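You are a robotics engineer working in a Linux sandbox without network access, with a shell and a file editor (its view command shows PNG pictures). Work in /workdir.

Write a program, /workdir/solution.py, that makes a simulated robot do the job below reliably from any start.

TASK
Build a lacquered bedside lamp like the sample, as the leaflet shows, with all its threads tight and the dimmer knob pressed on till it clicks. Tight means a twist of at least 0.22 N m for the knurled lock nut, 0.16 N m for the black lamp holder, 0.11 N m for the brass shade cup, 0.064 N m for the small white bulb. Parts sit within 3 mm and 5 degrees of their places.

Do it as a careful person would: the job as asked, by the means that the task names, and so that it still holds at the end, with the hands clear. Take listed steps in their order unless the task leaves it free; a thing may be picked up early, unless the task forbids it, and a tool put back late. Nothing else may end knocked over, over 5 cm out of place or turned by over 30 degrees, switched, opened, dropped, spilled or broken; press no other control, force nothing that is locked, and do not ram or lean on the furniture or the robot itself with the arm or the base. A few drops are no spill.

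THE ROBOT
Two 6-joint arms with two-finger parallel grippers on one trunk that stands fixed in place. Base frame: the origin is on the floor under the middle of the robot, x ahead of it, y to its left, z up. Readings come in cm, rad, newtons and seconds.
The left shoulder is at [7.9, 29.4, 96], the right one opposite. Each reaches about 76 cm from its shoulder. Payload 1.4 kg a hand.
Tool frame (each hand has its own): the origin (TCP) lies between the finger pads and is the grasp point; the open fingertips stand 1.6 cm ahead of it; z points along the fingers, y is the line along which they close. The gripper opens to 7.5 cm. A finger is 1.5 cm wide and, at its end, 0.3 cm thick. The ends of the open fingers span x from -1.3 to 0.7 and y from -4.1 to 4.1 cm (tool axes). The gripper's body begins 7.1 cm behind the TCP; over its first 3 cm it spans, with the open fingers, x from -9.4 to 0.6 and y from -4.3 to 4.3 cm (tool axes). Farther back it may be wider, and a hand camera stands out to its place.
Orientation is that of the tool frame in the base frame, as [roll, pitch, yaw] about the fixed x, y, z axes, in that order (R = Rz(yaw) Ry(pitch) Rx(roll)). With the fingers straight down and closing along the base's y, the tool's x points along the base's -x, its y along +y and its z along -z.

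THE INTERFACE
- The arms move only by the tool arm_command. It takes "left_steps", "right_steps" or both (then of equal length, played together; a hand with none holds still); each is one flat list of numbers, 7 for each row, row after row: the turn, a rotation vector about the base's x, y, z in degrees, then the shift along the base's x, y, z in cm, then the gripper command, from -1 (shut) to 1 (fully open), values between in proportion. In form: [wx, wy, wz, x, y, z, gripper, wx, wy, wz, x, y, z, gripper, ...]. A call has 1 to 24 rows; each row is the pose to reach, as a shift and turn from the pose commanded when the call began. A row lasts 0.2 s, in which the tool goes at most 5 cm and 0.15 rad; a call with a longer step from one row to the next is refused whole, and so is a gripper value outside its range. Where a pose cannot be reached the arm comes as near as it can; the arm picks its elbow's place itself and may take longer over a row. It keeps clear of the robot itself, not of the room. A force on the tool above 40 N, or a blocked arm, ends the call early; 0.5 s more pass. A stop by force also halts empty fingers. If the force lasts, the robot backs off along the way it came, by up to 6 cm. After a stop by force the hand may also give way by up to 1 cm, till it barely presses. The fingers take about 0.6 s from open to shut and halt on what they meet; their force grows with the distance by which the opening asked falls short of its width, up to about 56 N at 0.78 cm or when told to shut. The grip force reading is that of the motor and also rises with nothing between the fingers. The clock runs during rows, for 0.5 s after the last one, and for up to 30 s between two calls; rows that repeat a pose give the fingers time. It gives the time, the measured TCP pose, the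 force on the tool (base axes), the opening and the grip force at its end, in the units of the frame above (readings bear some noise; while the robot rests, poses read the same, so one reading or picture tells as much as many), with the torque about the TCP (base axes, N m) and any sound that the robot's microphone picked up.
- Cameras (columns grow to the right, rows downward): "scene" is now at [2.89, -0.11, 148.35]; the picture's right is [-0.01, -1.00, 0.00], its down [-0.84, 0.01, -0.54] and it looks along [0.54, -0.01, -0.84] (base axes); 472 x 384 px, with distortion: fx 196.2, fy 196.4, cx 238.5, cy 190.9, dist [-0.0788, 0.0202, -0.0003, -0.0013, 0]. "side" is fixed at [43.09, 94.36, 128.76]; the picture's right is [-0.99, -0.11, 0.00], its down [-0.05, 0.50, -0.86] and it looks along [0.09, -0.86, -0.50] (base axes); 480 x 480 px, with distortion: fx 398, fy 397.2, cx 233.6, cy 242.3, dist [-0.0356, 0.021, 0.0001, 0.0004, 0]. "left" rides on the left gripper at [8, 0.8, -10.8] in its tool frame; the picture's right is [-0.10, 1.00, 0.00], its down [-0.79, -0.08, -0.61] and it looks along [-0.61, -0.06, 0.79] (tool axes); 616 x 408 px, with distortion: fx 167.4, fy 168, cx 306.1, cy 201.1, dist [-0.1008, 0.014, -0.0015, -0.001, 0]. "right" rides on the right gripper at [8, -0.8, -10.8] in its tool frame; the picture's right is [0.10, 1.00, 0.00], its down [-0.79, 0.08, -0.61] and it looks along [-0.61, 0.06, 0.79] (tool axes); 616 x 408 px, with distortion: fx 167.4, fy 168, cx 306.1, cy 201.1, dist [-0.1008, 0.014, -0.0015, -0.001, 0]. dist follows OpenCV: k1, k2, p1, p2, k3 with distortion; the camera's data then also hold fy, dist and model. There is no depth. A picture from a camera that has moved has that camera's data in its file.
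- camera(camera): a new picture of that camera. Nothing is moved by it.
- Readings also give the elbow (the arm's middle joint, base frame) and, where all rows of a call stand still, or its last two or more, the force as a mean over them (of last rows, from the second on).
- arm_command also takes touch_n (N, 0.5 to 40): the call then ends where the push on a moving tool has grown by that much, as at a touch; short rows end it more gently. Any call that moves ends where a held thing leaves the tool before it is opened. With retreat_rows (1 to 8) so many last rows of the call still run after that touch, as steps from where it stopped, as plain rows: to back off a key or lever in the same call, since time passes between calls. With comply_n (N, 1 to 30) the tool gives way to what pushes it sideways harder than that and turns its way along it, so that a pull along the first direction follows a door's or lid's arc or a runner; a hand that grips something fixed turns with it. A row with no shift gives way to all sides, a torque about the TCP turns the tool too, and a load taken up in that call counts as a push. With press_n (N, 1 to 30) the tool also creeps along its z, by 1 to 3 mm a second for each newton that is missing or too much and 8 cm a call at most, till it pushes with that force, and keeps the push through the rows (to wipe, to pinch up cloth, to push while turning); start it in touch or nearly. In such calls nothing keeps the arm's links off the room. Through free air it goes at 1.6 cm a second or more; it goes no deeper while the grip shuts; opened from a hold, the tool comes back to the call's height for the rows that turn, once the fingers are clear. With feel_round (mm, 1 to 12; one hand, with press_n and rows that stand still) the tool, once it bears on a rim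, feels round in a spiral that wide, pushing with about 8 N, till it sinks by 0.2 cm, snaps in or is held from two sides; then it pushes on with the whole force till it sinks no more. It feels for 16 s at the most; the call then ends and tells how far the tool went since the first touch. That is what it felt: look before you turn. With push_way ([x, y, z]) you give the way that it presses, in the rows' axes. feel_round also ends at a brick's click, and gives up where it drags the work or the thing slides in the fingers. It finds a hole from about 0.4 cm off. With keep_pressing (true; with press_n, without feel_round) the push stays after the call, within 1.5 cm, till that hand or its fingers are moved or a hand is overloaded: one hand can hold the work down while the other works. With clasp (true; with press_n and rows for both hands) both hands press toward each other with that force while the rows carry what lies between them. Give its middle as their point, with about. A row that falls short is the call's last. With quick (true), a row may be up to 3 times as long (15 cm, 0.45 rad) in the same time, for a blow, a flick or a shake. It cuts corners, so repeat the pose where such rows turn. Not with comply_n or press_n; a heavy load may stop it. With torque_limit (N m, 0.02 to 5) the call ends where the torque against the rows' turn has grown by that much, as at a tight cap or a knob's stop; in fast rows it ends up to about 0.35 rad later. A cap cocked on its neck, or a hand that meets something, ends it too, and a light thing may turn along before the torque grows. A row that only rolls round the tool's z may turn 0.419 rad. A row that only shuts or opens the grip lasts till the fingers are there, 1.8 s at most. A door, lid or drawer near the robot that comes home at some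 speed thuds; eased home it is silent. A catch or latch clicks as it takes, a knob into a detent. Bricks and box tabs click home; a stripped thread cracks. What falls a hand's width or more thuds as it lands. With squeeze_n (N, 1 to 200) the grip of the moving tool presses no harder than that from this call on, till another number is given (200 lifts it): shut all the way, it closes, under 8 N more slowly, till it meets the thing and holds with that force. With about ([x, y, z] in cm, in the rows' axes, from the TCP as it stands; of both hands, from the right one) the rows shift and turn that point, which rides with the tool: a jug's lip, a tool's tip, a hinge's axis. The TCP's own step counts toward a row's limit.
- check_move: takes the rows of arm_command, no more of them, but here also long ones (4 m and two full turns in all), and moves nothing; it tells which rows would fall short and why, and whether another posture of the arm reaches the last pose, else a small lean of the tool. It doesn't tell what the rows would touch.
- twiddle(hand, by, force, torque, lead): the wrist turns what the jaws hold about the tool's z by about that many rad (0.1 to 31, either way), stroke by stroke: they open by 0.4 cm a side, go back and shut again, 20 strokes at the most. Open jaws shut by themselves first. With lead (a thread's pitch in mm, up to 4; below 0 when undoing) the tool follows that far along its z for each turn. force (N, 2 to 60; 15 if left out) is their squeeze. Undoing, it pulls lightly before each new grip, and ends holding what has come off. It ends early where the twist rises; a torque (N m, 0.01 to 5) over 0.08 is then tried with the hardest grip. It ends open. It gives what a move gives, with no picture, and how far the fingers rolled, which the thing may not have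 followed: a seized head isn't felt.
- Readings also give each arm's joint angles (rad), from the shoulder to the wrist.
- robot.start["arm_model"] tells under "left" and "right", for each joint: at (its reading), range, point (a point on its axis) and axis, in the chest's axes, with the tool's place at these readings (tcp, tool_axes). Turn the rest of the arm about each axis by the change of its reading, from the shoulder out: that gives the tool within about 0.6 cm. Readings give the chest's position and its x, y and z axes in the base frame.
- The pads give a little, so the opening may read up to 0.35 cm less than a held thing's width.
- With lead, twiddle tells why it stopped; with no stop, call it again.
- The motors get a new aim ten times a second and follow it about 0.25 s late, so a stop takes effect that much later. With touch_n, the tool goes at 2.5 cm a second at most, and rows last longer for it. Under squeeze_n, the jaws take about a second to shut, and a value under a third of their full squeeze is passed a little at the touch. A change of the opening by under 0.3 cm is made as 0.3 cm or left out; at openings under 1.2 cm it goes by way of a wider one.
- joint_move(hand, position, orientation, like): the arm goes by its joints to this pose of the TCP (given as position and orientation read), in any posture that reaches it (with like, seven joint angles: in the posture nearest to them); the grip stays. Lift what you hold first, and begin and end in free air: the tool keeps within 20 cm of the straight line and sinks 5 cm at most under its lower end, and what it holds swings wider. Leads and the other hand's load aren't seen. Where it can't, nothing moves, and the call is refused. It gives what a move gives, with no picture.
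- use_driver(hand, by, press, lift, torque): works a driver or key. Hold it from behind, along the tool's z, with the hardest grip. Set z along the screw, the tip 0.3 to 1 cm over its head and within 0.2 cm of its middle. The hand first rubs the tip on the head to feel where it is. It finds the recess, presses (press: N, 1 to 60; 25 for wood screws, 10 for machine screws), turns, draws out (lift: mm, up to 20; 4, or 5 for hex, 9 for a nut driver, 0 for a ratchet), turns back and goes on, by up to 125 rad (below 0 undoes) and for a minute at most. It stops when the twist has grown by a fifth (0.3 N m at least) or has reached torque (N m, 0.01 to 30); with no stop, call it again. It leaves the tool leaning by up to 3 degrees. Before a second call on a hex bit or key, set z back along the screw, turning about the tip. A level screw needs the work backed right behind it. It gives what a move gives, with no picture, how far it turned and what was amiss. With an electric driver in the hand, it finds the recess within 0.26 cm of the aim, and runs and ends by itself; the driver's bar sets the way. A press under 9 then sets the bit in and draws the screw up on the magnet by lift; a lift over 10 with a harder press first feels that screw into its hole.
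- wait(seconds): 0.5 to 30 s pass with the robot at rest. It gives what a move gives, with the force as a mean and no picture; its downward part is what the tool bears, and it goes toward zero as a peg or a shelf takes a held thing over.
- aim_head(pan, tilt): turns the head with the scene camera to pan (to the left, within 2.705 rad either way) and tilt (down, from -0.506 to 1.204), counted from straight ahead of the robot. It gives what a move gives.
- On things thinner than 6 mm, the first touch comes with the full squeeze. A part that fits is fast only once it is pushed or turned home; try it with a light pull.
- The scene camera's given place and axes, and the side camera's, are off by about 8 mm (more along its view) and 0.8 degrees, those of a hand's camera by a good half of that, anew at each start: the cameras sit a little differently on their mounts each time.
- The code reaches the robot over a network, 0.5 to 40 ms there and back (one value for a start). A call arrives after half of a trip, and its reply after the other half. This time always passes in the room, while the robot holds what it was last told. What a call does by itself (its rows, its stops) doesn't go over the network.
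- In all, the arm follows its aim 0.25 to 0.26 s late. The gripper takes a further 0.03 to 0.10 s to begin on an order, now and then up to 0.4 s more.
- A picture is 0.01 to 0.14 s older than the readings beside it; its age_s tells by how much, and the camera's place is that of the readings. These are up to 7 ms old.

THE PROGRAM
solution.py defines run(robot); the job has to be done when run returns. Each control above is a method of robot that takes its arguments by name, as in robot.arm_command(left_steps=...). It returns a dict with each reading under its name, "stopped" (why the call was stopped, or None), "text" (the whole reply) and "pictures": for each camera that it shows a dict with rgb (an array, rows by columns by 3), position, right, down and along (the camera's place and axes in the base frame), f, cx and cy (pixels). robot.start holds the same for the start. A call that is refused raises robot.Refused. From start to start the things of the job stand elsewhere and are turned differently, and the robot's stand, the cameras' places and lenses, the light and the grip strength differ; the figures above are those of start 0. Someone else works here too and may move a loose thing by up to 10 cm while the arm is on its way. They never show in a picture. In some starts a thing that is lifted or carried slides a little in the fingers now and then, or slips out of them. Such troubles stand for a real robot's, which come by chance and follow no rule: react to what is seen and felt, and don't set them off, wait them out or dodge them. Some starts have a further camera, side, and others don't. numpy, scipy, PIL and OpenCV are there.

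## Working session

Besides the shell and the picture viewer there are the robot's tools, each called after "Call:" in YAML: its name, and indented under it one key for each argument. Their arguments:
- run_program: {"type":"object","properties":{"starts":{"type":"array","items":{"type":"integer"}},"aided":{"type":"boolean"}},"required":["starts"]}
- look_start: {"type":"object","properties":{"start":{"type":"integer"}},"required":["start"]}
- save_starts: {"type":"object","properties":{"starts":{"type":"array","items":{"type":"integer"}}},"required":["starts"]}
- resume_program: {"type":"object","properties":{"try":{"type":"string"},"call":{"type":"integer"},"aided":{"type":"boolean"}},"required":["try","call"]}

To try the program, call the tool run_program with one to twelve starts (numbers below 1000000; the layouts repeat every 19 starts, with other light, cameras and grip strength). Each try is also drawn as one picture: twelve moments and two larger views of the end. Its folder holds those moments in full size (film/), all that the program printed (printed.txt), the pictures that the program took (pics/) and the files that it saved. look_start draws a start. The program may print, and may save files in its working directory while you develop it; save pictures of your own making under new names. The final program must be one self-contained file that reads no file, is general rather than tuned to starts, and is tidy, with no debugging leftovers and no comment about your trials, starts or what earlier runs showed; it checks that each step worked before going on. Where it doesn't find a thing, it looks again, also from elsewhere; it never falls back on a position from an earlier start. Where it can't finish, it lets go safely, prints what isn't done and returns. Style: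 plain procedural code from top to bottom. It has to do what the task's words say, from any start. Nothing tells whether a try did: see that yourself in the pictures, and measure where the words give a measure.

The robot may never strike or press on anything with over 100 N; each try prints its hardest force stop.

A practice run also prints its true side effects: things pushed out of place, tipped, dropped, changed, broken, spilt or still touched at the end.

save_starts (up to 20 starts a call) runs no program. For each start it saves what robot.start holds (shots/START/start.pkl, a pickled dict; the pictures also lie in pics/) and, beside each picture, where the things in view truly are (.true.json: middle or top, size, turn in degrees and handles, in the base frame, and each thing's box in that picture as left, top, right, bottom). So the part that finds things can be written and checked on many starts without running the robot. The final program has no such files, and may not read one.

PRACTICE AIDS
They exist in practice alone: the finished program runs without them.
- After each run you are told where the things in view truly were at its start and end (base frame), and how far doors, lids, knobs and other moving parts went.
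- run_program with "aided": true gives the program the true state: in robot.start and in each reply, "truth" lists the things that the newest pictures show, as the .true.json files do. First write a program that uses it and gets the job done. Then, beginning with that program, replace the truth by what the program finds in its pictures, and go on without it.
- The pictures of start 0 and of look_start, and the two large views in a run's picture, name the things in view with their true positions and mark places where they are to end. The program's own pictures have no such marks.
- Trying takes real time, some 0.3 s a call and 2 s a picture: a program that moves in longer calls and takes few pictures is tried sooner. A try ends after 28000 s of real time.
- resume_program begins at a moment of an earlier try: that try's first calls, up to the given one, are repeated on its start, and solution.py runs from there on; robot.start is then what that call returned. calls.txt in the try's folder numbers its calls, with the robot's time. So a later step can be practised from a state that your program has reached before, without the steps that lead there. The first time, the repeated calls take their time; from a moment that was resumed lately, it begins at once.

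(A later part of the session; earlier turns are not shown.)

Call:
run_program:
  starts: [191,192,194,196,198,201,202,208,203,190,205,193]

```text
start 191: the program ran to its end; ended at 1903 s after 1073 calls; force stops 0; side effects: none; picture: runs/035_start191/film.png
truly, at the start (base frame, cm): red cone middle [60.2, 29.3, 74.9], turned -102.0 degrees; yellow disc middle [40.3, 17.1, 74.4], turned -115.0 degrees; green bead middle [50.3, 37.8, 74.9], turned 98.0 degrees; brass spacer middle [53.0, 47.3, 74.4], turned -73.0 degrees; black vase middle [70.7, -0.1, 75.6], turned -12.0 degrees; brass spacer middle [67.1, 20.6, 74.4], turned 26.0 degrees; red bead middle [47.7, 11.1, 74.9], turned 171.0 degrees; yellow disc middle [64.3, 40.4, 74.4], turned 124.0 degrees; blue bead middle [47.9, 19.5, 74.9], turned 123.0 degrees; green neck middle [35.8, -18.5, 74.7], turned -61.0 degrees; amber lamp shade middle [46.1, -20.9, 77.9], turned 27.0 degrees; black shade crown middle [54.8, -17.2, 75.0], turned 103.0 degrees; knurled lock nut middle [47.9, -10.7, 74.4], turned 151.0 degrees; black lamp holder middle [64.0, -11.3, 75.7], turned -92.0 degrees; brass shade cup middle [51.4, -47.8, 74.7], turned 65.0 degrees; small white bulb middle [52.5, -37.0, 75.3], turned -117.0 degrees
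truly, at the end (base frame, cm): red cone middle [55.1, -0.2, 77.4], turned -137.0 degrees; yellow disc middle [55.2, -0.2, 88.0], turned -138.0 degrees; green bead middle [55.1, -0.3, 80.1], turned 52.0 degrees; brass spacer middle [55.1, -0.2, 85.4], turned -135.0 degrees; black vase middle [55.1, -0.2, 83.4], turned -6.0 degrees; brass spacer middle [55.1, -0.3, 81.4], turned 5.0 degrees; red bead middle [55.1, -0.3, 86.7], turned 153.0 degrees; yellow disc middle [55.2, -0.3, 78.7], turned 72.0 degrees; blue bead middle [55.1, -0.2, 89.4], turned 96.0 degrees; green neck middle [55.1, -0.3, 91.0], turned -24.0 degrees; amber lamp shade middle [55.1, -0.2, 98.3], turned 46.0 degrees; black shade crown middle [55.2, -0.2, 102.5], turned 120.0 degrees; knurled lock nut middle [55.1, -0.2, 92.1], turned 176.0 degrees; black lamp holder middle [55.1, -0.2, 94.5], turned -76.0 degrees; brass shade cup middle [55.1, -0.2, 94.7], turned 112.0 degrees; small white bulb middle [55.1, -0.2, 97.6], turned 147.0 degrees
missing []
Trouble with the nut: stopped in row 8 (left hand): the held thing left the tool; the commanded pose is now the measured one
   tight nut 10 2232 36 15 [0.14 0.1  0.05 0.13 0.19 0.33 0.41 0.37 0.43 0.49 0.56]  
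   tight holder 11 1077 33 6 [0.01 0.09 0.11 0.14 0.15 0.22 0.25 0.31 0.33]  
   tight cup 12 1107 63 15 [ 0.06  0.03 -0.01  0.03 -0.01  0.02  0.04  0.1   0.17  0.19  0.18  0.19  0.22  0.29  0.34]  
   tight bulb 13 1086 42 6 [0.01 0.03 0.06 0.05 0.12 0.12 0.06 0.1  0.14 0.26 0.29]  
The lamp is built.
end 1903.0 real 4191

start 192: the program ran to its end; ended at 2316 s after 1291 calls; force stops 0; side effects: none; picture: runs/035_start192/film.png
truly, at the start (base frame, cm): red cone middle [34.8, 1.8, 74.9], turned 88.0 degrees; yellow disc middle [34.5, 37.1, 74.4], turned 24.0 degrees; green bead middle [35.6, 17.1, 74.9], turned 88.0 degrees; brass spacer middle [41.8, 34.4, 74.4], turned -40.0 degrees; black vase middle [45.2, 26.0, 75.6], turned 72.0 degrees; brass spacer middle [61.7, 15.9, 74.4], turned -135.0 degrees; red bead middle [61.1, 9.6, 74.9], turned 167.0 degrees; yellow disc middle [41.7, 45.7, 74.4], turned -113.0 degrees; blue bead middle [53.1, 24.0, 74.9], turned 150.0 degrees; green neck middle [45.0, -45.2, 74.7], turned -171.0 degrees; amber lamp shade middle [53.7, -29.9, 77.9], turned -12.0 degrees; black shade crown middle [35.7, -15.4, 75.0], turned 176.0 degrees; knurled lock nut middle [37.8, -5.1, 74.4], turned -130.0 degrees; black lamp holder middle [48.6, 14.0, 75.7], turned 2.0 degrees; brass shade cup middle [51.1, -17.4, 74.7], turned 172.0 degrees; small white bulb middle [35.9, -24.9, 75.3], turned 99.0 degrees
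truly, at the end (base frame, cm): red cone middle [49.8, -0.8, 77.4], turned 65.0 degrees; yellow disc middle [49.8, -0.7, 88.0], turned -78.0 degrees; green bead middle [49.8, -0.8, 80.1], turned 116.0 degrees; brass spacer middle [49.8, -0.8, 81.4], turned -88.0 degrees; black vase middle [49.8, -0.8, 83.4], turned 31.0 degrees; brass spacer middle [49.7, -0.8, 85.4], turned -167.0 degrees; red bead middle [49.7, -0.7, 86.7], turned 137.0 degrees; yellow disc middle [49.7, -0.8, 78.7], turned -176.0 degrees; blue bead middle [49.8, -0.7, 89.4], turned 103.0 degrees; green neck middle [49.7, -0.8, 91.0], turned -42.0 degrees; amber lamp shade middle [49.8, -0.7, 98.3], turned 26.0 degrees; black shade crown middle [49.8, -0.7, 102.5], turned -176.0 degrees; knurled lock nut middle [49.8, -0.8, 92.1], turned -130.0 degrees; black lamp holder middle [49.8, -0.8, 94.5], turned -18.0 degrees; brass shade cup middle [49.8, -0.8, 94.7], turned 177.0 degrees; small white bulb middle [49.8, -0.8, 97.6], turned -134.0 degrees
missing []
Trouble with the green bead: the green bead is not where it was
  fallen green bead 2 0.69 (array([29.76, 11.13, 74.  ]), array([0., 0., 1.]))
   tight nut 10 2175 51 12 [0.04 0.08 0.06 0.06 0.12 0.06 0.12 0.19 0.15 0.27 0.37 0.37 0.41 0.48 0.62]  
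   tight holder 11 1092 48 9 [0.04 0.07 0.01 0.03 0.09 0.13 0.2  0.19 0.16 0.23 0.27 0.31 0.31]  
Trouble with the cup: stopped in row 7 (right hand): the held thing left the tool; the commanded pose is now the measured one
  fallen cup 12 0.6 (array([ 50.16, -17.32,  74.  ]), array([0., 0., 1.]))
   tight cup 12 1167 51 12 [ 0.01 -0.    0.    0.08  0.05  0.1   0.16  0.16  0.21  0.21  0.2   0.25  0.53]  
Trouble with the bulb: the bulb does not take its thread
   tight bulb 13 1092 48 3 [0.03 0.03 0.04 0.05 0.07 0.09 0.08 0.11 0.1  0.11 0.29 0.27]  
The lamp is built.
end 2316.3 real 4776

start 194: the program ran to its end; ended at 1901 s after 1058 calls; force stops 0; side effects: none; picture: runs/035_start194/film.png
truly, at the start (base frame, cm): red cone middle [56.4, 43.4, 74.9], turned -123.0 degrees; yellow disc middle [38.4, 33.9, 74.4], turned 96.0 degrees; green bead middle [47.8, 32.3, 74.9], turned -130.0 degrees; brass spacer middle [39.0, 15.0, 74.4], turned 155.0 degrees; black vase middle [54.8, 23.6, 75.6], turned 36.0 degrees; brass spacer middle [39.8, 23.2, 74.4], turned -20.0 degrees; red bead middle [40.7, 6.9, 74.9], turned 60.0 degrees; yellow disc middle [55.6, 11.8, 74.4], turned 164.0 degrees; blue bead middle [40.7, 44.1, 74.9], turned 57.0 degrees; green neck middle [69.4, 2.8, 74.7], turned 43.0 degrees; amber lamp shade middle [65.8, -23.7, 77.9], turned 68.0 degrees; black shade crown middle [39.9, -9.8, 75.0], turned 66.0 degrees; knurled lock nut middle [56.7, -31.7, 74.4], turned -175.0 degrees; black lamp holder middle [68.5, -16.0, 75.7], turned -114.0 degrees; brass shade cup middle [39.8, -21.3, 74.7], turned -115.0 degrees; small white bulb middle [49.8, -45.4, 75.3], turned -27.0 degrees
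truly, at the end (base frame, cm): red cone middle [55.4, -1.5, 77.4], turned 170.0 degrees; yellow disc middle [55.4, -1.4, 88.0], turned 45.0 degrees; green bead middle [55.4, -1.5, 80.1], turned -175.0 degrees; brass spacer middle [55.4, -1.5, 81.4], turned 137.0 degrees; black vase middle [55.4, -1.5, 83.4], turned 4.0 degrees; brass spacer middle [55.4, -1.5, 85.4], turned -53.0 degrees; red bead middle [55.4, -1.5, 86.7], turned 48.0 degrees; yellow disc middle [55.4, -1.5, 78.7], turned 167.0 degrees; blue bead middle [55.4, -1.4, 89.4], turned -2.0 degrees; green neck middle [55.4, -1.5, 91.0], turned -38.0 degrees; amber lamp shade middle [55.5, -1.3, 98.3], turned 94.0 degrees; black shade crown middle [55.5, -1.3, 102.5], turned 66.0 degrees; knurled lock nut middle [55.4, -1.5, 92.1], turned -142.0 degrees; black lamp holder middle [55.4, -1.5, 94.5], turned -84.0 degrees; brass shade cup middle [55.4, -1.5, 94.7], turned -119.0 degrees; small white bulb middle [55.4, -1.5, 97.6], turned -158.0 degrees
missing []
Trouble with the vase: the vase is not where it was
  fallen vase 4 0.77 (array([63.13, 19.41, 74.  ]), array([0., 0., 1.]))
   tight nut 10 2145 21 12 [0.24 0.29 0.36 0.4  0.49 0.64]  
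   tight holder 11 1080 36 6 [0.01 0.08 0.08 0.07 0.12 0.19 0.18 0.24 0.28 0.32]  
   tight cup 12 1134 18 12 [0.25 0.22 0.22 0.32 0.32]  
   tight bulb 13 1083 39 6 [0.02 0.05 0.09 0.08 0.1  0.08 0.06 0.11 0.13 0.29 0.44]  
The lamp is built.
end 1901.0 real 4492

start 196: the program ran to its end; ended at 1892 s after 1072 calls; force stops 0; side effects: none; picture: runs/035_start196/film.png
truly, at the start (base frame, cm): red cone middle [29.6, 8.8, 74.9], turned -36.0 degrees; yellow disc middle [28.3, 29.1, 74.4], turned -65.0 degrees; green bead middle [50.2, 17.5, 74.9], turned -133.0 degrees; brass spacer middle [29.8, 49.8, 74.4], turned 106.0 degrees; black vase middle [41.8, 18.0, 75.6], turned 150.0 degrees; brass spacer middle [47.8, 29.9, 74.4], turned 29.0 degrees; red bead middle [38.6, 34.4, 74.9], turned 18.0 degrees; yellow disc middle [32.5, 21.4, 74.4], turned 94.0 degrees; blue bead middle [54.6, 33.9, 74.9], turned -41.0 degrees; green neck middle [41.5, -10.7, 74.7], turned -98.0 degrees; amber lamp shade middle [30.9, -14.1, 77.9], turned 2.0 degrees; black shade crown middle [60.8, 3.6, 75.0], turned -81.0 degrees; knurled lock nut middle [61.4, -21.0, 74.4], turned 103.0 degrees; black lamp holder middle [28.4, -1.4, 75.7], turned -32.0 degrees; brass shade cup middle [50.4, -28.6, 74.7], turned 99.0 degrees; small white bulb middle [55.6, -8.1, 75.3], turned -126.0 degrees
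truly, at the end (base frame, cm): red cone middle [45.7, 3.5, 77.4], turned -80.0 degrees; yellow disc middle [45.8, 3.5, 88.0], turned -126.0 degrees; green bead middle [45.8, 3.5, 80.1], turned -163.0 degrees; brass spacer middle [45.8, 3.5, 81.4], turned -11.0 degrees; black vase middle [45.8, 3.5, 83.4], turned 119.0 degrees; brass spacer middle [45.8, 3.5, 85.4], turned -27.0 degrees; red bead middle [45.8, 3.5, 86.7], turned -54.0 degrees; yellow disc middle [45.8, 3.4, 78.7], turned 64.0 degrees; blue bead middle [45.8, 3.5, 89.4], turned -116.0 degrees; green neck middle [45.7, 3.4, 91.0], turned 27.0 degrees; amber lamp shade middle [45.7, 3.4, 98.3], turned -28.0 degrees; black shade crown middle [45.7, 3.4, 102.5], turned -84.0 degrees; knurled lock nut middle [45.8, 3.5, 92.1], turned 132.0 degrees; black lamp holder middle [45.8, 3.5, 94.5], turned -61.0 degrees; brass shade cup middle [45.8, 3.5, 94.7], turned 129.0 degrees; small white bulb middle [45.8, 3.5, 97.6], turned -148.0 degrees
missing []
  MOVED spacer 5 0.26 0.36 [ 0.19 -0.12 -0.13] [ 0.04 -0.02  1.  ]
   tight nut 10 2178 54 15 [0.04 0.11 0.07 0.12 0.1  0.12 0.1  0.17 0.2  0.24 0.33 0.39 0.44 0.45 0.52 0.71]  
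   tight holder 11 1089 45 6 [-0.01  0.02  0.02  0.1   0.11  0.14  0.2   0.21  0.26  0.32  0.32]  
   tight cup 12 1281 21 6 [0.14 0.18 0.18 0.15 0.27 0.28]  
   tight bulb 13 1089 45 9 [0.02 0.06 0.04 0.04 0.04 0.09 0.12 0.16 0.13 0.23 0.36]  
The lamp is built.
end 1892.1 real 4578

start 198: the program ran to its end; ended at 2043 s after 1112 calls; force stops 0; side effects: none; picture: runs/035_start198/film.png
truly, at the start (base frame, cm): red cone middle [56.8, 44.1, 74.9], turned 167.0 degrees; yellow disc middle [33.2, 11.8, 74.4], turned -131.0 degrees; green bead middle [47.7, -9.1, 74.9], turned -179.0 degrees; brass spacer middle [33.0, 33.0, 74.4], turned 149.0 degrees; black vase middle [40.5, 30.8, 75.6], turned 148.0 degrees; brass spacer middle [36.1, 42.0, 74.4], turned 100.0 degrees; red bead middle [59.4, 29.5, 74.9], turned 71.0 degrees; yellow disc middle [41.9, 20.6, 74.4], turned -123.0 degrees; blue bead middle [45.9, 49.5, 74.9], turned 102.0 degrees; green neck middle [31.7, -3.7, 74.7], turned -60.0 degrees; amber lamp shade middle [54.7, -27.7, 77.9], turned -143.0 degrees; black shade crown middle [58.4, 13.3, 75.0], turned 10.0 degrees; knurled lock nut middle [36.4, -39.9, 74.4], turned -102.0 degrees; black lamp holder middle [43.2, -29.6, 75.7], turned -109.0 degrees; brass shade cup middle [31.0, -11.8, 74.7], turned -84.0 degrees; small white bulb middle [29.7, -21.1, 75.3], turned -83.0 degrees
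truly, at the end (base frame, cm): red cone middle [45.1, 4.9, 77.4], turned 108.0 degrees; yellow disc middle [45.1, 4.9, 78.7], turned -118.0 degrees; green bead middle [45.1, 4.9, 80.1], turned 175.0 degrees; brass spacer middle [45.1, 4.9, 81.4], turned 37.0 degrees; black vase middle [45.1, 4.9, 83.3], turned 73.0 degrees; brass spacer middle [45.1, 4.9, 85.3], turned 25.0 degrees; red bead middle [45.1, 5.0, 86.6], turned -18.0 degrees; yellow disc middle [45.1, 5.0, 88.0], turned 152.0 degrees; blue bead middle [45.2, 5.0, 89.3], turned -42.0 degrees; green neck middle [45.1, 4.9, 90.9], turned -39.0 degrees; amber lamp shade middle [45.2, 4.9, 98.3], turned -102.0 degrees; black shade crown middle [45.4, 5.0, 102.5], turned 3.0 degrees; knurled lock nut middle [45.2, 4.9, 92.1], turned 178.0 degrees; black lamp holder middle [45.2, 4.9, 94.5], turned -67.0 degrees; brass shade cup middle [45.2, 4.9, 94.7], turned -86.0 degrees; small white bulb middle [45.2, 4.9, 97.6], turned -174.0 degrees
missing []
   tight nut 10 2280 12 69 [0.39 0.36 0.44 0.56]  
   tight holder 11 1080 36 6 [-0.03  0.05  0.12  0.11  0.18  0.21  0.21  0.28  0.3   0.3 ]  
Trouble with the cup: the cup is not where it was
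  fallen cup 12 0.58 (array([ 35.08, -11.23,  74.  ]), array([0., 0., 1.]))
   tight cup 12 1173 57 15 [0.05 0.02 0.04 0.03 0.02 0.06 0.05 0.14 0.16 0.17 0.19 0.19 0.2  0.24 0.36]  
   tight bulb 13 1101 57 3 [0.06 0.06 0.05 0.04 0.06 0.02 0.05 0.01 0.1  0.06 0.08 0.12 0.08 0.09 0.06 0.11 0.28 0.24]  
The lamp is built.
end 2043.3 real 4709

start 201: the program ran to its end; ended at 1890 s after 1077 calls; force stops 0; side effects: none; picture: runs/035_start201/film.png
truly, at the start (base frame, cm): red cone middle [33.0, 4.5, 74.9], turned 64.0 degrees; yellow disc middle [51.2, 25.5, 74.4], turned 125.0 degrees; green bead middle [42.5, 38.3, 74.9], turned 88.0 degrees; brass spacer middle [31.6, 12.0, 74.4], turned -47.0 degrees; black vase middle [44.1, 47.5, 75.6], turned 141.0 degrees; brass spacer middle [37.6, 11.6, 74.4], turned 171.0 degrees; red bead middle [56.5, 49.7, 74.9], turned 5.0 degrees; yellow disc middle [62.7, 38.6, 74.4], turned -40.0 degrees; blue bead middle [39.8, 27.7, 74.9], turned 61.0 degrees; green neck middle [61.6, 0.0, 74.7], turned -28.0 degrees; amber lamp shade middle [47.7, -22.0, 77.9], turned -160.0 degrees; black shade crown middle [56.1, -21.2, 75.0], turned -7.0 degrees; knurled lock nut middle [43.8, 16.3, 74.4], turned -160.0 degrees; black lamp holder middle [36.8, -41.8, 75.7], turned 78.0 degrees; brass shade cup middle [44.1, -12.3, 74.7], turned -145.0 degrees; small white bulb middle [34.7, -8.0, 75.3], turned -74.0 degrees
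truly, at the end (base frame, cm): red cone middle [50.0, 4.9, 77.4], turned 47.0 degrees; yellow disc middle [50.1, 4.9, 88.0], turned 95.0 degrees; green bead middle [50.1, 5.0, 80.1], turned 43.0 degrees; brass spacer middle [50.1, 5.0, 85.4], turned -7.0 degrees; black vase middle [50.1, 4.9, 83.4], turned 84.0 degrees; brass spacer middle [50.1, 4.9, 81.4], turned 169.0 degrees; red bead middle [50.2, 4.9, 86.7], turned -53.0 degrees; yellow disc middle [50.1, 4.9, 78.7], turned -82.0 degrees; blue bead middle [50.1, 4.9, 89.4], turned 33.0 degrees; green neck middle [50.1, 4.8, 91.0], turned -139.0 degrees; amber lamp shade middle [50.1, 4.9, 98.3], turned -133.0 degrees; black shade crown middle [50.2, 4.9, 102.5], turned 33.0 degrees; knurled lock nut middle [50.1, 4.9, 92.1], turned -160.0 degrees; black lamp holder middle [50.1, 4.9, 94.5], turned 138.0 degrees; brass shade cup middle [50.1, 4.9, 94.7], turned -130.0 degrees; small white bulb middle [50.1, 4.9, 97.6], turned -132.0 degrees
missing []
   tight nut 10 2145 21 9 [0.29 0.25 0.29 0.41 0.5  0.52]  
   tight holder 11 1089 45 12 [0.04 0.05 0.03 0.06 0.02 0.15 0.15 0.18 0.23 0.22 0.23 0.29 0.32]  
   tight cup 12 1287 27 9 [0.14 0.18 0.1  0.04 0.2  0.23 0.26 0.25]  
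   tight bulb 13 1095 51 6 [0.07 0.03 0.07 0.05 0.08 0.07 0.06 0.06 0.08 0.1  0.09 0.1  0.09 0.13 0.28 0.28]  
The lamp is built.
end 1889.9 real 4611

start 202: the program ran to its end; ended at 2184 s after 1210 calls; force stops 0; side effects: none; picture: runs/035_start202/film.png
truly, at the start (base frame, cm): red cone middle [50.6, 35.2, 74.9], turned 171.0 degrees; yellow disc middle [43.1, 16.0, 74.4], turned -82.0 degrees; green bead middle [29.9, 40.7, 74.9], turned -47.0 degrees; brass spacer middle [44.1, 39.5, 74.4], turned 152.0 degrees; black vase middle [38.4, 30.0, 75.6], turned -60.0 degrees; brass spacer middle [63.5, 0.9, 74.4], turned 146.0 degrees; red bead middle [55.8, 22.2, 74.9], turned -21.0 degrees; yellow disc middle [35.9, 7.7, 74.4], turned -156.0 degrees; blue bead middle [30.3, 17.3, 74.9], turned 50.0 degrees; green neck middle [63.3, -29.7, 74.7], turned -30.0 degrees; amber lamp shade middle [54.5, -33.3, 77.9], turned -19.0 degrees; black shade crown middle [62.2, -7.6, 75.0], turned -96.0 degrees; knurled lock nut middle [44.3, -45.1, 74.4], turned 8.0 degrees; black lamp holder middle [53.9, 12.6, 75.7], turned -69.0 degrees; brass shade cup middle [28.6, -27.1, 74.7], turned -57.0 degrees; small white bulb middle [50.1, -16.3, 75.3], turned -24.0 degrees
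truly, at the end (base frame, cm): red cone middle [49.8, -0.7, 77.4], turned 132.0 degrees; yellow disc middle [49.7, -0.7, 78.7], turned -119.0 degrees; green bead middle [49.8, -0.7, 80.1], turned 179.0 degrees; brass spacer middle [49.7, -0.6, 81.4], turned 75.0 degrees; black vase middle [49.7, -0.6, 83.3], turned -127.0 degrees; brass spacer middle [49.7, -0.6, 85.3], turned 62.0 degrees; red bead middle [49.8, -0.6, 86.6], turned -116.0 degrees; yellow disc middle [49.7, -0.6, 88.0], turned 124.0 degrees; blue bead middle [49.7, -0.6, 89.3], turned 3.0 degrees; green neck middle [49.7, -0.6, 90.9], turned 128.0 degrees; amber lamp shade middle [49.7, -0.6, 98.3], turned 21.0 degrees; black shade crown middle [49.8, -0.5, 102.5], turned -84.0 degrees; knurled lock nut middle [49.7, -0.6, 92.1], turned -44.0 degrees; black lamp holder middle [49.7, -0.6, 94.5], turned -88.0 degrees; brass shade cup middle [49.7, -0.6, 94.7], turned -27.0 degrees; small white bulb middle [49.7, -0.6, 97.6], turned -156.0 degrees
missing []
Trouble with the red bead: the red bead is not where it was
  fallen red bead 6 0.79 (array([50.16, 19.09, 74.  ]), array([0., 0., 1.]))
   tight nut 10 2274 6 69 [0.59 0.41]  
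   tight holder 11 1095 51 9 [0.06 0.04 0.03 0.04 0.02 0.14 0.07 0.19 0.2  0.25 0.25 0.31 0.33]  
   tight cup 12 1218 30 6 [0.03 0.13 0.16 0.16 0.17 0.19 0.31 0.38]  
   tight bulb 13 1089 45 3 [-0.04  0.03  0.04  0.08  0.08  0.13  0.1   0.11  0.08  0.29  0.26]  
The lamp is built.
end 2184.3 real 5033

start 208: the program ran to its end; ended at 2145 s after 1197 calls; force stops 0; side effects: none; picture: runs/035_start208/film.png
truly, at the start (base frame, cm): red cone middle [63.3, 24.9, 74.9], turned 87.0 degrees; yellow disc middle [35.0, 39.5, 74.4], turned -177.0 degrees; green bead middle [36.3, 30.4, 74.9], turned 78.0 degrees; brass spacer middle [41.4, 38.5, 74.4], turned -169.0 degrees; black vase middle [32.8, 49.4, 75.6], turned 10.0 degrees; brass spacer middle [54.9, 29.0, 74.4], turned 67.0 degrees; red bead middle [39.1, 17.8, 74.9], turned -98.0 degrees; yellow disc middle [64.2, 12.6, 74.4], turned -87.0 degrees; blue bead middle [47.3, 19.5, 74.9], turned 69.0 degrees; green neck middle [35.0, 10.7, 74.7], turned 80.0 degrees; amber lamp shade middle [45.1, -18.3, 77.9], turned 173.0 degrees; black shade crown middle [33.4, -10.1, 75.0], turned 68.0 degrees; knurled lock nut middle [38.8, 2.7, 74.4], turned -89.0 degrees; black lamp holder middle [54.4, -6.5, 75.7], turned 34.0 degrees; brass shade cup middle [45.9, -8.7, 74.7], turned -138.0 degrees; small white bulb middle [56.1, -29.8, 75.3], turned -65.0 degrees
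truly, at the end (base frame, cm): red cone middle [49.9, 4.3, 77.4], turned 49.0 degrees; yellow disc middle [49.9, 4.2, 78.7], turned 80.0 degrees; green bead middle [49.9, 4.2, 80.1], turned 55.0 degrees; brass spacer middle [49.9, 4.3, 85.3], turned 97.0 degrees; black vase middle [49.9, 4.3, 83.3], turned -110.0 degrees; brass spacer middle [49.9, 4.3, 81.4], turned -2.0 degrees; red bead middle [49.9, 4.3, 86.6], turned -164.0 degrees; yellow disc middle [49.9, 4.3, 88.0], turned -170.0 degrees; blue bead middle [50.0, 4.3, 89.3], turned -33.0 degrees; green neck middle [49.9, 4.2, 90.9], turned 132.0 degrees; amber lamp shade middle [49.9, 4.3, 98.3], turned -166.0 degrees; black shade crown middle [49.9, 4.3, 102.5], turned 57.0 degrees; knurled lock nut middle [49.9, 4.2, 92.1], turned 155.0 degrees; black lamp holder middle [49.9, 4.2, 94.5], turned 39.0 degrees; brass shade cup middle [49.9, 4.2, 94.7], turned -129.0 degrees; small white bulb middle [49.9, 4.2, 97.6], turned -151.0 degrees
missing []
Trouble with the spacer: stopped in row 7 (left hand): the held thing left the tool; the commanded pose is now the measured one
  fallen spacer 3 0.71 (array([57.84, 26.83, 74.  ]), array([0., 0., 1.]))
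Trouble with the nut: stopped in row 7 (left hand): the held thing left the tool; the commanded pose is now the measured one
  fallen nut 10 0.72 (array([37.65,  3.39, 74.  ]), array([0., 0., 1.]))
Trouble with the nut: stopped in row 6 (right hand): the held thing left the tool; the commanded pose is now the measured one
   tight nut 10 2367 27 60 [0.26 0.39 0.34 0.43 0.53 0.46 0.46 0.48 0.55]  
   tight holder 11 1077 33 9 [0.02 0.06 0.15 0.19 0.2  0.27 0.25 0.31 0.29]  
   tight cup 12 1194 6 6 [0.26 0.34]  
   tight bulb 13 1089 45 3 [-0.01  0.02  0.04  0.07  0.08  0.08  0.07  0.11  0.09  0.37  0.28]  
The lamp is built.
end 2144.5 real 5055

start 203: the program ran to its end; ended at 2063 s after 1189 calls; force stops 0; side effects: none; picture: runs/035_start203/film.png
truly, at the start (base frame, cm): red cone middle [58.0, 29.4, 74.9], turned 53.0 degrees; yellow disc middle [49.3, 41.5, 74.4], turned 121.0 degrees; green bead middle [60.8, 13.6, 74.9], turned 50.0 degrees; brass spacer middle [45.4, 28.7, 74.4], turned 113.0 degrees; black vase middle [43.5, 7.6, 75.6], turned 83.0 degrees; brass spacer middle [60.7, 21.0, 74.4], turned 109.0 degrees; red bead middle [50.9, 19.8, 74.9], turned -4.0 degrees; yellow disc middle [38.8, 38.9, 74.4], turned 55.0 degrees; blue bead middle [40.8, 19.7, 74.9], turned 19.0 degrees; green neck middle [58.1, -36.0, 74.7], turned -79.0 degrees; amber lamp shade middle [60.9, -13.5, 77.9], turned -129.0 degrees; black shade crown middle [35.8, -10.2, 75.0], turned -132.0 degrees; knurled lock nut middle [44.9, -40.9, 74.4], turned -75.0 degrees; black lamp holder middle [67.1, -22.3, 75.7], turned -78.0 degrees; brass shade cup middle [46.1, -20.6, 74.7], turned 174.0 degrees; small white bulb middle [37.4,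 -22.6, 75.3], turned -74.0 degrees
truly, at the end (base frame, cm): red cone middle [54.9, 0.2, 77.4], turned 12.0 degrees; yellow disc middle [55.0, 0.1, 78.7], turned 60.0 degrees; green bead middle [55.0, 0.2, 80.1], turned 16.0 degrees; brass spacer middle [55.0, 0.1, 81.4], turned 55.0 degrees; black vase middle [55.0, 0.2, 83.3], turned 25.0 degrees; brass spacer middle [55.0, 0.2, 85.3], turned 26.0 degrees; red bead middle [55.0, 0.2, 86.6], turned -100.0 degrees; yellow disc middle [55.0, 0.2, 88.0], turned -73.0 degrees; blue bead middle [55.0, 0.2, 89.3], turned -78.0 degrees; green neck middle [54.9, 0.1, 90.9], turned 15.0 degrees; amber lamp shade middle [55.0, 0.2, 98.3], turned -112.0 degrees; black shade crown middle [55.0, 0.2, 102.5], turned -133.0 degrees; knurled lock nut middle [54.9, 0.2, 92.1], turned -95.0 degrees; black lamp holder middle [54.9, 0.2, 94.5], turned -58.0 degrees; brass shade cup middle [54.9, 0.2, 94.7], turned -169.0 degrees; small white bulb middle [54.9, 0.2, 97.6], turned 23.0 degrees
missing []
   tight nut 10 2289 21 69 [0.36 0.42 0.43 0.47 0.45 0.47 0.44]  
   tight holder 11 1098 54 12 [0.02 0.05 0.05 0.07 0.06 0.15 0.18 0.22 0.22 0.28 0.32 0.28 0.53 0.53]  
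   tight cup 12 1155 39 18 [0.03 0.09 0.13 0.12 0.17 0.18 0.17 0.19 0.18 0.42 0.35]  
Trouble with the bulb: stopped in row 9 (right hand): the held thing left the tool; the commanded pose is now the measured one
   tight bulb 13 1089 45 12 [-0.05  0.    0.07  0.    0.09  0.1   0.12  0.14  0.14  0.15  0.37  0.35]  
The lamp is built.
end 2062.6 real 4839

start 190: the program ran to its end; ended at 1716 s after 958 calls; force stops 0; side effects: none; picture: runs/035_start190/film.png
truly, at the start (base frame, cm): red cone middle [37.6, 9.6, 74.9], turned 43.0 degrees; yellow disc middle [44.5, 44.5, 74.4], turned -46.0 degrees; green bead middle [68.5, 36.2, 74.9], turned -47.0 degrees; brass spacer middle [56.9, 34.2, 74.4], turned 66.0 degrees; black vase middle [54.0, 25.7, 75.6], turned -28.0 degrees; brass spacer middle [52.7, 41.0, 74.4], turned 56.0 degrees; red bead middle [44.0, 21.2, 74.9], turned -10.0 degrees; yellow disc middle [40.2, 31.5, 74.4], turned -21.0 degrees; blue bead middle [66.5, 44.6, 74.9], turned -105.0 degrees; green neck middle [68.5, 10.5, 74.7], turned 16.0 degrees; amber lamp shade middle [55.9, -27.6, 77.9], turned -107.0 degrees; black shade crown middle [59.2, -13.8, 75.0], turned 63.0 degrees; knurled lock nut middle [43.4, -3.7, 74.4], turned 81.0 degrees; black lamp holder middle [52.7, -37.5, 75.7], turned 28.0 degrees; brass shade cup middle [67.4, -3.2, 74.7], turned -7.0 degrees; small white bulb middle [44.3, -37.1, 75.3], turned -118.0 degrees
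truly, at the end (base frame, cm): red cone middle [55.3, 3.4, 77.4], turned 13.0 degrees; yellow disc middle [55.3, 3.4, 88.0], turned -118.0 degrees; green bead middle [55.2, 3.3, 80.1], turned -92.0 degrees; brass spacer middle [55.3, 3.4, 85.4], turned 20.0 degrees; black vase middle [55.2, 3.3, 83.4], turned -65.0 degrees; brass spacer middle [55.2, 3.3, 81.4], turned 0.0 degrees; red bead middle [55.3, 3.4, 86.7], turned -45.0 degrees; yellow disc middle [55.3, 3.3, 78.7], turned -65.0 degrees; blue bead middle [55.3, 3.4, 89.4], turned -170.0 degrees; green neck middle [55.2, 3.4, 91.0], turned 62.0 degrees; amber lamp shade middle [55.2, 3.4, 98.3], turned -75.0 degrees; black shade crown middle [55.2, 3.5, 102.5], turned 80.0 degrees; knurled lock nut middle [55.3, 3.4, 92.1], turned 95.0 degrees; black lamp holder middle [55.3, 3.4, 94.5], turned 60.0 degrees; brass shade cup middle [55.3, 3.4, 94.7], turned -9.0 degrees; small white bulb middle [55.3, 3.4, 97.6], turned -139.0 degrees
missing []
   tight nut 10 2172 48 12 [0.04 0.04 0.13 0.16 0.11 0.16 0.16 0.22 0.31 0.36 0.45 0.52 0.58]  
   tight holder 11 1086 42 6 [0.03 0.02 0.06 0.03 0.07 0.08 0.16 0.18 0.22 0.31 0.29]  
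   tight cup 12 1086 42 12 [0.04 0.05 0.11 0.14 0.13 0.13 0.14 0.18 0.19 0.21 0.29 0.31]  
   tight bulb 13 1086 42 3 [0.03 0.02 0.1  0.08 0.14 0.12 0.11 0.14 0.09 0.35 0.35]  
The lamp is built.
end 1715.7 real 4133

start 205: the program ran to its end; ended at 2573 s after 1449 calls; force stops 0; side effects: none; picture: runs/035_start205/film.png
truly, at the start (base frame, cm): red cone middle [52.8, 31.4, 74.9], turned -42.0 degrees; yellow disc middle [49.7, 46.8, 74.4], turned 98.0 degrees; green bead middle [64.3, 23.1, 74.9], turned 163.0 degrees; brass spacer middle [43.7, 5.0, 74.4], turned -73.0 degrees; black vase middle [40.8, 25.3, 75.6], turned 140.0 degrees; brass spacer middle [64.9, 32.6, 74.4], turned -33.0 degrees; red bead middle [42.0, 35.3, 74.9], turned 154.0 degrees; yellow disc middle [39.3, 57.3, 74.4], turned 102.0 degrees; blue bead middle [57.1, 41.2, 74.9], turned -135.0 degrees; green neck middle [36.3, 17.9, 74.7], turned -85.0 degrees; amber lamp shade middle [69.9, 11.2, 77.9], turned -61.0 degrees; black shade crown middle [53.2, 21.5, 75.0], turned 180.0 degrees; knurled lock nut middle [55.3, -16.7, 74.4], turned -59.0 degrees; black lamp holder middle [44.4, 14.3, 75.7], turned -19.0 degrees; brass shade cup middle [38.9, -34.3, 74.7], turned -32.0 degrees; small white bulb middle [47.5, -0.6, 75.3], turned 119.0 degrees
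truly, at the end (base frame, cm): red cone middle [54.3, 9.4, 77.4], turned -68.0 degrees; yellow disc middle [54.4, 9.3, 78.7], turned 36.0 degrees; green bead middle [54.4, 9.4, 80.1], turned 130.0 degrees; brass spacer middle [54.3, 9.3, 81.4], turned -91.0 degrees; black vase middle [54.3, 9.3, 83.3], turned 60.0 degrees; brass spacer middle [54.3, 9.4, 85.3], turned -127.0 degrees; red bead middle [54.3, 9.4, 86.6], turned 48.0 degrees; yellow disc middle [54.4, 9.3, 88.0], turned -43.0 degrees; blue bead middle [54.4, 9.3, 89.3], turned 102.0 degrees; green neck middle [54.3, 9.4, 90.9], turned -88.0 degrees; amber lamp shade middle [54.3, 9.3, 98.3], turned -43.0 degrees; black shade crown middle [54.2, 9.3, 102.5], turned 178.0 degrees; knurled lock nut middle [54.3, 9.4, 92.1], turned -151.0 degrees; black lamp holder middle [54.3, 9.4, 94.5], turned -25.0 degrees; brass shade cup middle [54.3, 9.4, 94.7], turned 26.0 degrees; small white bulb middle [54.3, 9.4, 97.6], turned -170.0 degrees
missing []
Trouble with the neck: the neck is not where it was
  fallen neck 9 0.78 (array([45.26, 20.19, 74.  ]), array([0., 0., 1.]))
   tight nut 10 2289 21 66 [0.3  0.5  0.47 0.42 0.42 0.48 0.5 ]  
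   tight holder 11 1083 39 6 [-0.05 -0.02  0.04  0.12  0.17  0.21  0.27  0.3   0.29]  
   tight cup 12 1224 36 15 [0.05 0.1  0.1  0.15 0.23 0.2  0.21 0.21 0.3  0.26]  
Trouble with the bulb: the right arm cannot reach along its way
   tight bulb 13 1185 69 15 [ 0.04 -0.03 -0.03 -0.03 -0.   -0.01  0.02  0.04  0.14  0.13  0.15  0.13  0.34  0.37]  
  width 0.04
Trouble with the knob: the fingers did not shut on the knob
  fallen knob 16 0.78 (array([70.99,  4.12, 74.  ]), array([0., 0., 1.]))
Trouble with the knob: no hand can take the knob
Trouble with the knob: no hand can take the knob
Trouble with the knob: no hand can take the knob
Trouble with the knob: no hand can take the knob
Trouble with the knob: no hand can take the knob
Trouble with the knob: no hand can take the knob
Trouble with the knob: no hand can take the knob
Stopped: the knob could not be put on. Not done: knob.
end 2573.4 real 4879

start 193: the program ran to its end; ended at 1853 s after 1025 calls; force stops 0; side effects: none; picture: runs/035_start193/film.png
truly, at the start (base frame, cm): red cone middle [35.3, -9.8, 74.9], turned 69.0 degrees; yellow disc middle [50.2, 38.7, 74.4], turned 113.0 degrees; green bead middle [43.0, 30.1, 74.9], turned 33.0 degrees; brass spacer middle [39.1, 15.6, 74.4], turned 180.0 degrees; black vase middle [34.4, 3.5, 75.6], turned -111.0 degrees; brass spacer middle [37.4, 10.9, 74.4], turned 76.0 degrees; red bead middle [61.1, 47.6, 74.9], turned 88.0 degrees; yellow disc middle [51.6, 22.3, 74.4], turned -150.0 degrees; blue bead middle [34.7, 39.0, 74.9], turned -107.0 degrees; green neck middle [62.9, -31.3, 74.7], turned 114.0 degrees; amber lamp shade middle [54.8, -29.4, 77.9], turned -79.0 degrees; black shade crown middle [49.3, 12.4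, 75.0], turned -82.0 degrees; knurled lock nut middle [29.2, -20.7, 74.4], turned -18.0 degrees; black lamp holder middle [46.3, -33.6, 75.7], turned 156.0 degrees; brass shade cup middle [36.5, -18.5, 74.7], turned 92.0 degrees; small white bulb middle [48.8, -11.7, 75.3], turned -31.0 degrees
truly, at the end (base frame, cm): red cone middle [50.1, -0.3, 77.4], turned 52.0 degrees; yellow disc middle [50.1, -0.4, 88.0], turned 66.0 degrees; green bead middle [50.2, -0.3, 80.1], turned -2.0 degrees; brass spacer middle [50.1, -0.3, 85.4], turned 163.0 degrees; black vase middle [50.2, -0.4, 83.4], turned -112.0 degrees; brass spacer middle [50.2, -0.4, 81.4], turned 93.0 degrees; red bead middle [50.1, -0.4, 86.7], turned 27.0 degrees; yellow disc middle [50.2, -0.4, 78.7], turned 177.0 degrees; blue bead middle [50.1, -0.3, 89.4], turned 153.0 degrees; green neck middle [50.1, -0.4, 91.0], turned -147.0 degrees; amber lamp shade middle [50.2, -0.4, 98.3], turned -43.0 degrees; black shade crown middle [50.3, -0.4, 102.5], turned -75.0 degrees; knurled lock nut middle [50.2, -0.4, 92.1], turned -62.0 degrees; black lamp holder middle [50.2, -0.4, 94.5], turned -165.0 degrees; brass shade cup middle [50.2, -0.4, 94.7], turned 80.0 degrees; small white bulb middle [50.2, -0.4, 97.6], turned -169.0 degrees
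missing []
   tight nut 10 2151 27 12 [0.11 0.2  0.21 0.29 0.32 0.41 0.48 0.65]  
   tight holder 11 1101 57 9 [-0.02 -0.01 -0.01 -0.    0.02  0.07  0.12  0.18  0.19  0.25  0.23  0.28  0.29]  
   tight cup 12 1107 63 12 [ 0.04 -0.02 -0.03 -0.01 -0.05 -0.01  0.09  0.14  0.15  0.2   0.19  0.22  0.23  0.23]  
   tight bulb 13 1092 48 9 [-0.02  0.    0.06  0.1   0.02  0.07  0.08  0.1   0.16  0.13  0.25  0.26]  
The lamp is built.
end 1852.5 real 4389
```

```bash
cd /workdir; cp -r src src_run035; awk '/checkpoint crown/{f=1} f' runs/035_start205/full.txt | grep -v "  follow" | cut -c1-220 | head -90
```

```text
1106 == checkpoint crown 15 call 1106 t 1915.6 real 4466
1106     via [ 45.92  21.89 110.12]
1110     via [43.7  24.4  85.15]
1116   pin 0.44 4 170.48
1116   pick knob 16 right 56 0.0 3.7 5.89 [69.98  3.27 74.  ] [-0.  0.  1.]
1116     via [ 54.79 -10.37  89.03]
1119   hover (0.54, 36) 0.41 0.0 [-0.07  0.1 ] 0.88
1121   low (0.62, 36) [-0.08  0.12]
1122     down [ 0.03  0.13 -0.06] [  1.12  11.   -18.73   3.61  -0.69   0.18] 0.36
1123     down [ 0.03  0.1  -0.04] [ 0.68  6.01 -9.27 -0.83 -1.06 -0.07] 0.36
1124     down [0.36 0.15 0.84] [ -0.94  10.67 -43.25  16.49  -2.51  -3.82] 0.39
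1125     down [-0.32 -0.18 -0.68] [ -0.44 -19.08  53.25 -17.29   0.49  -2.31] 0.29
1125     settle [-0.32 -0.18 -0.68] [ 6.3  20.46 -0.17  7.69  8.84  7.66]
1126     settle [0.65 0.35 1.21] [  0.17  58.71 -88.42  43.57  -1.39  -1.21]
1127     settle [ 0.01  0.14 -0.4 ] [  2.36   6.56 -71.74  19.09   0.34  -0.15]
1128     settle [0.25 0.26 0.32] [ -0.22  57.31 -65.07  13.29  -0.51   0.96]
1129     settle [0.43 0.34 0.95] [ -0.36   1.27 -26.4  -12.2    0.71  -0.21]
1130     settle [0.1  0.11 0.13] [ -0.93  43.88 -32.68   7.46  -0.86  -0.38]
1130     settle [-0.07  0.02 -0.57] [ -0.93  43.88 -32.68   7.46  -0.86  -0.38]
1131     settle [0.35 0.26 0.17] [  0.35  48.91 -36.46  10.6   -1.5   -0.43]
1132     settle [-0.03  0.15 -0.24] [  1.42  41.84  -8.15 -13.98   3.99   1.38]
1133     settle [ 0.26  0.12 -0.17] [  0.28  51.13 -29.85  10.34  -9.99  -0.39]
1134     settle [ 0.24  0.11 -0.18] [ -0.06  43.11   2.26 -43.9   -1.2    0.49]
1135     settle [ 0.24  0.12 -0.18] [  0.21  43.51   0.88 -48.67  -1.53  -0.94]
1136     settle [ 0.22  0.12 -0.21] [  0.1   44.1    1.48 -54.06   1.79   1.09]
1137     settle [ 0.23  0.08 -0.22] [ -0.68  43.64   1.87 -56.69  -0.58  -0.36]
1138     settle [ 0.28  0.06 -0.17] [ -0.84  47.17  -5.54 -54.16  -0.72  -0.44]
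1139     settle [ 0.24  0.02 -0.24] [ -0.3   45.69  -2.1  -55.9   -0.26  -0.14]
1140     settle [ 0.23  0.03 -0.23] [  0.23  44.28   0.93 -59.67   0.2    0.12]
1141     settle [ 0.22  0.05 -0.23] [  0.38  44.81  -0.05 -59.61   0.33   0.2 ]
1142     settle [ 0.22  0.05 -0.23] [  0.    44.81  -0.   -60.21   0.     0.  ]
1143     settle [ 0.22  0.06 -0.24] [  0.15  45.49  -0.97 -60.3    0.13   0.08]
1146   width 0.04
1146 TROUBLE knob 16 1984.7 the fingers did not shut on the knob
1176   fallen knob 16 0.78 (array([70.99,  4.12, 74.  ]), array([0., 0., 1.]))
1176     via [40.3  30.11 89.21]
1180     via [31.57 40.93 96.64]
1187   pin 0.53 4 169.69
1187 TROUBLE knob 16 2070.2 no hand can take the knob
1224     via [32.91 38.27 93.59]
1230   pin 0.51 4 170.84
1230 TROUBLE knob 16 2150.2 no hand can take the knob
1272   pin 0.6 4 170.01
1272 TROUBLE knob 16 2230.6 no hand can take the knob
1284     via [39.79 13.53 96.73]
1315   pin 0.43 4 170.18
1315 TROUBLE knob 16 2312.0 no hand can take the knob
1326     via [44.89 15.18 99.3 ]
1350     via [38.91 32.6  92.62]
1357   pin 0.58 4 169.96
1357 TROUBLE knob 16 2392.8 no hand can take the knob
1369     via [43.61 11.29 97.73]
1394     via [30.61 39.28 98.07]
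1401   pin 0.46 4 170.29
1401 TROUBLE knob 16 2477.6 no hand can take the knob
1413     via [ 45.4   16.78 101.5 ]
1437     via [39.53 29.21 88.32]
1444   pin 0.59 4 170.05
1444 TROUBLE knob 16 2560.7 no hand can take the knob
1449 end 2573.4 real 4879
```

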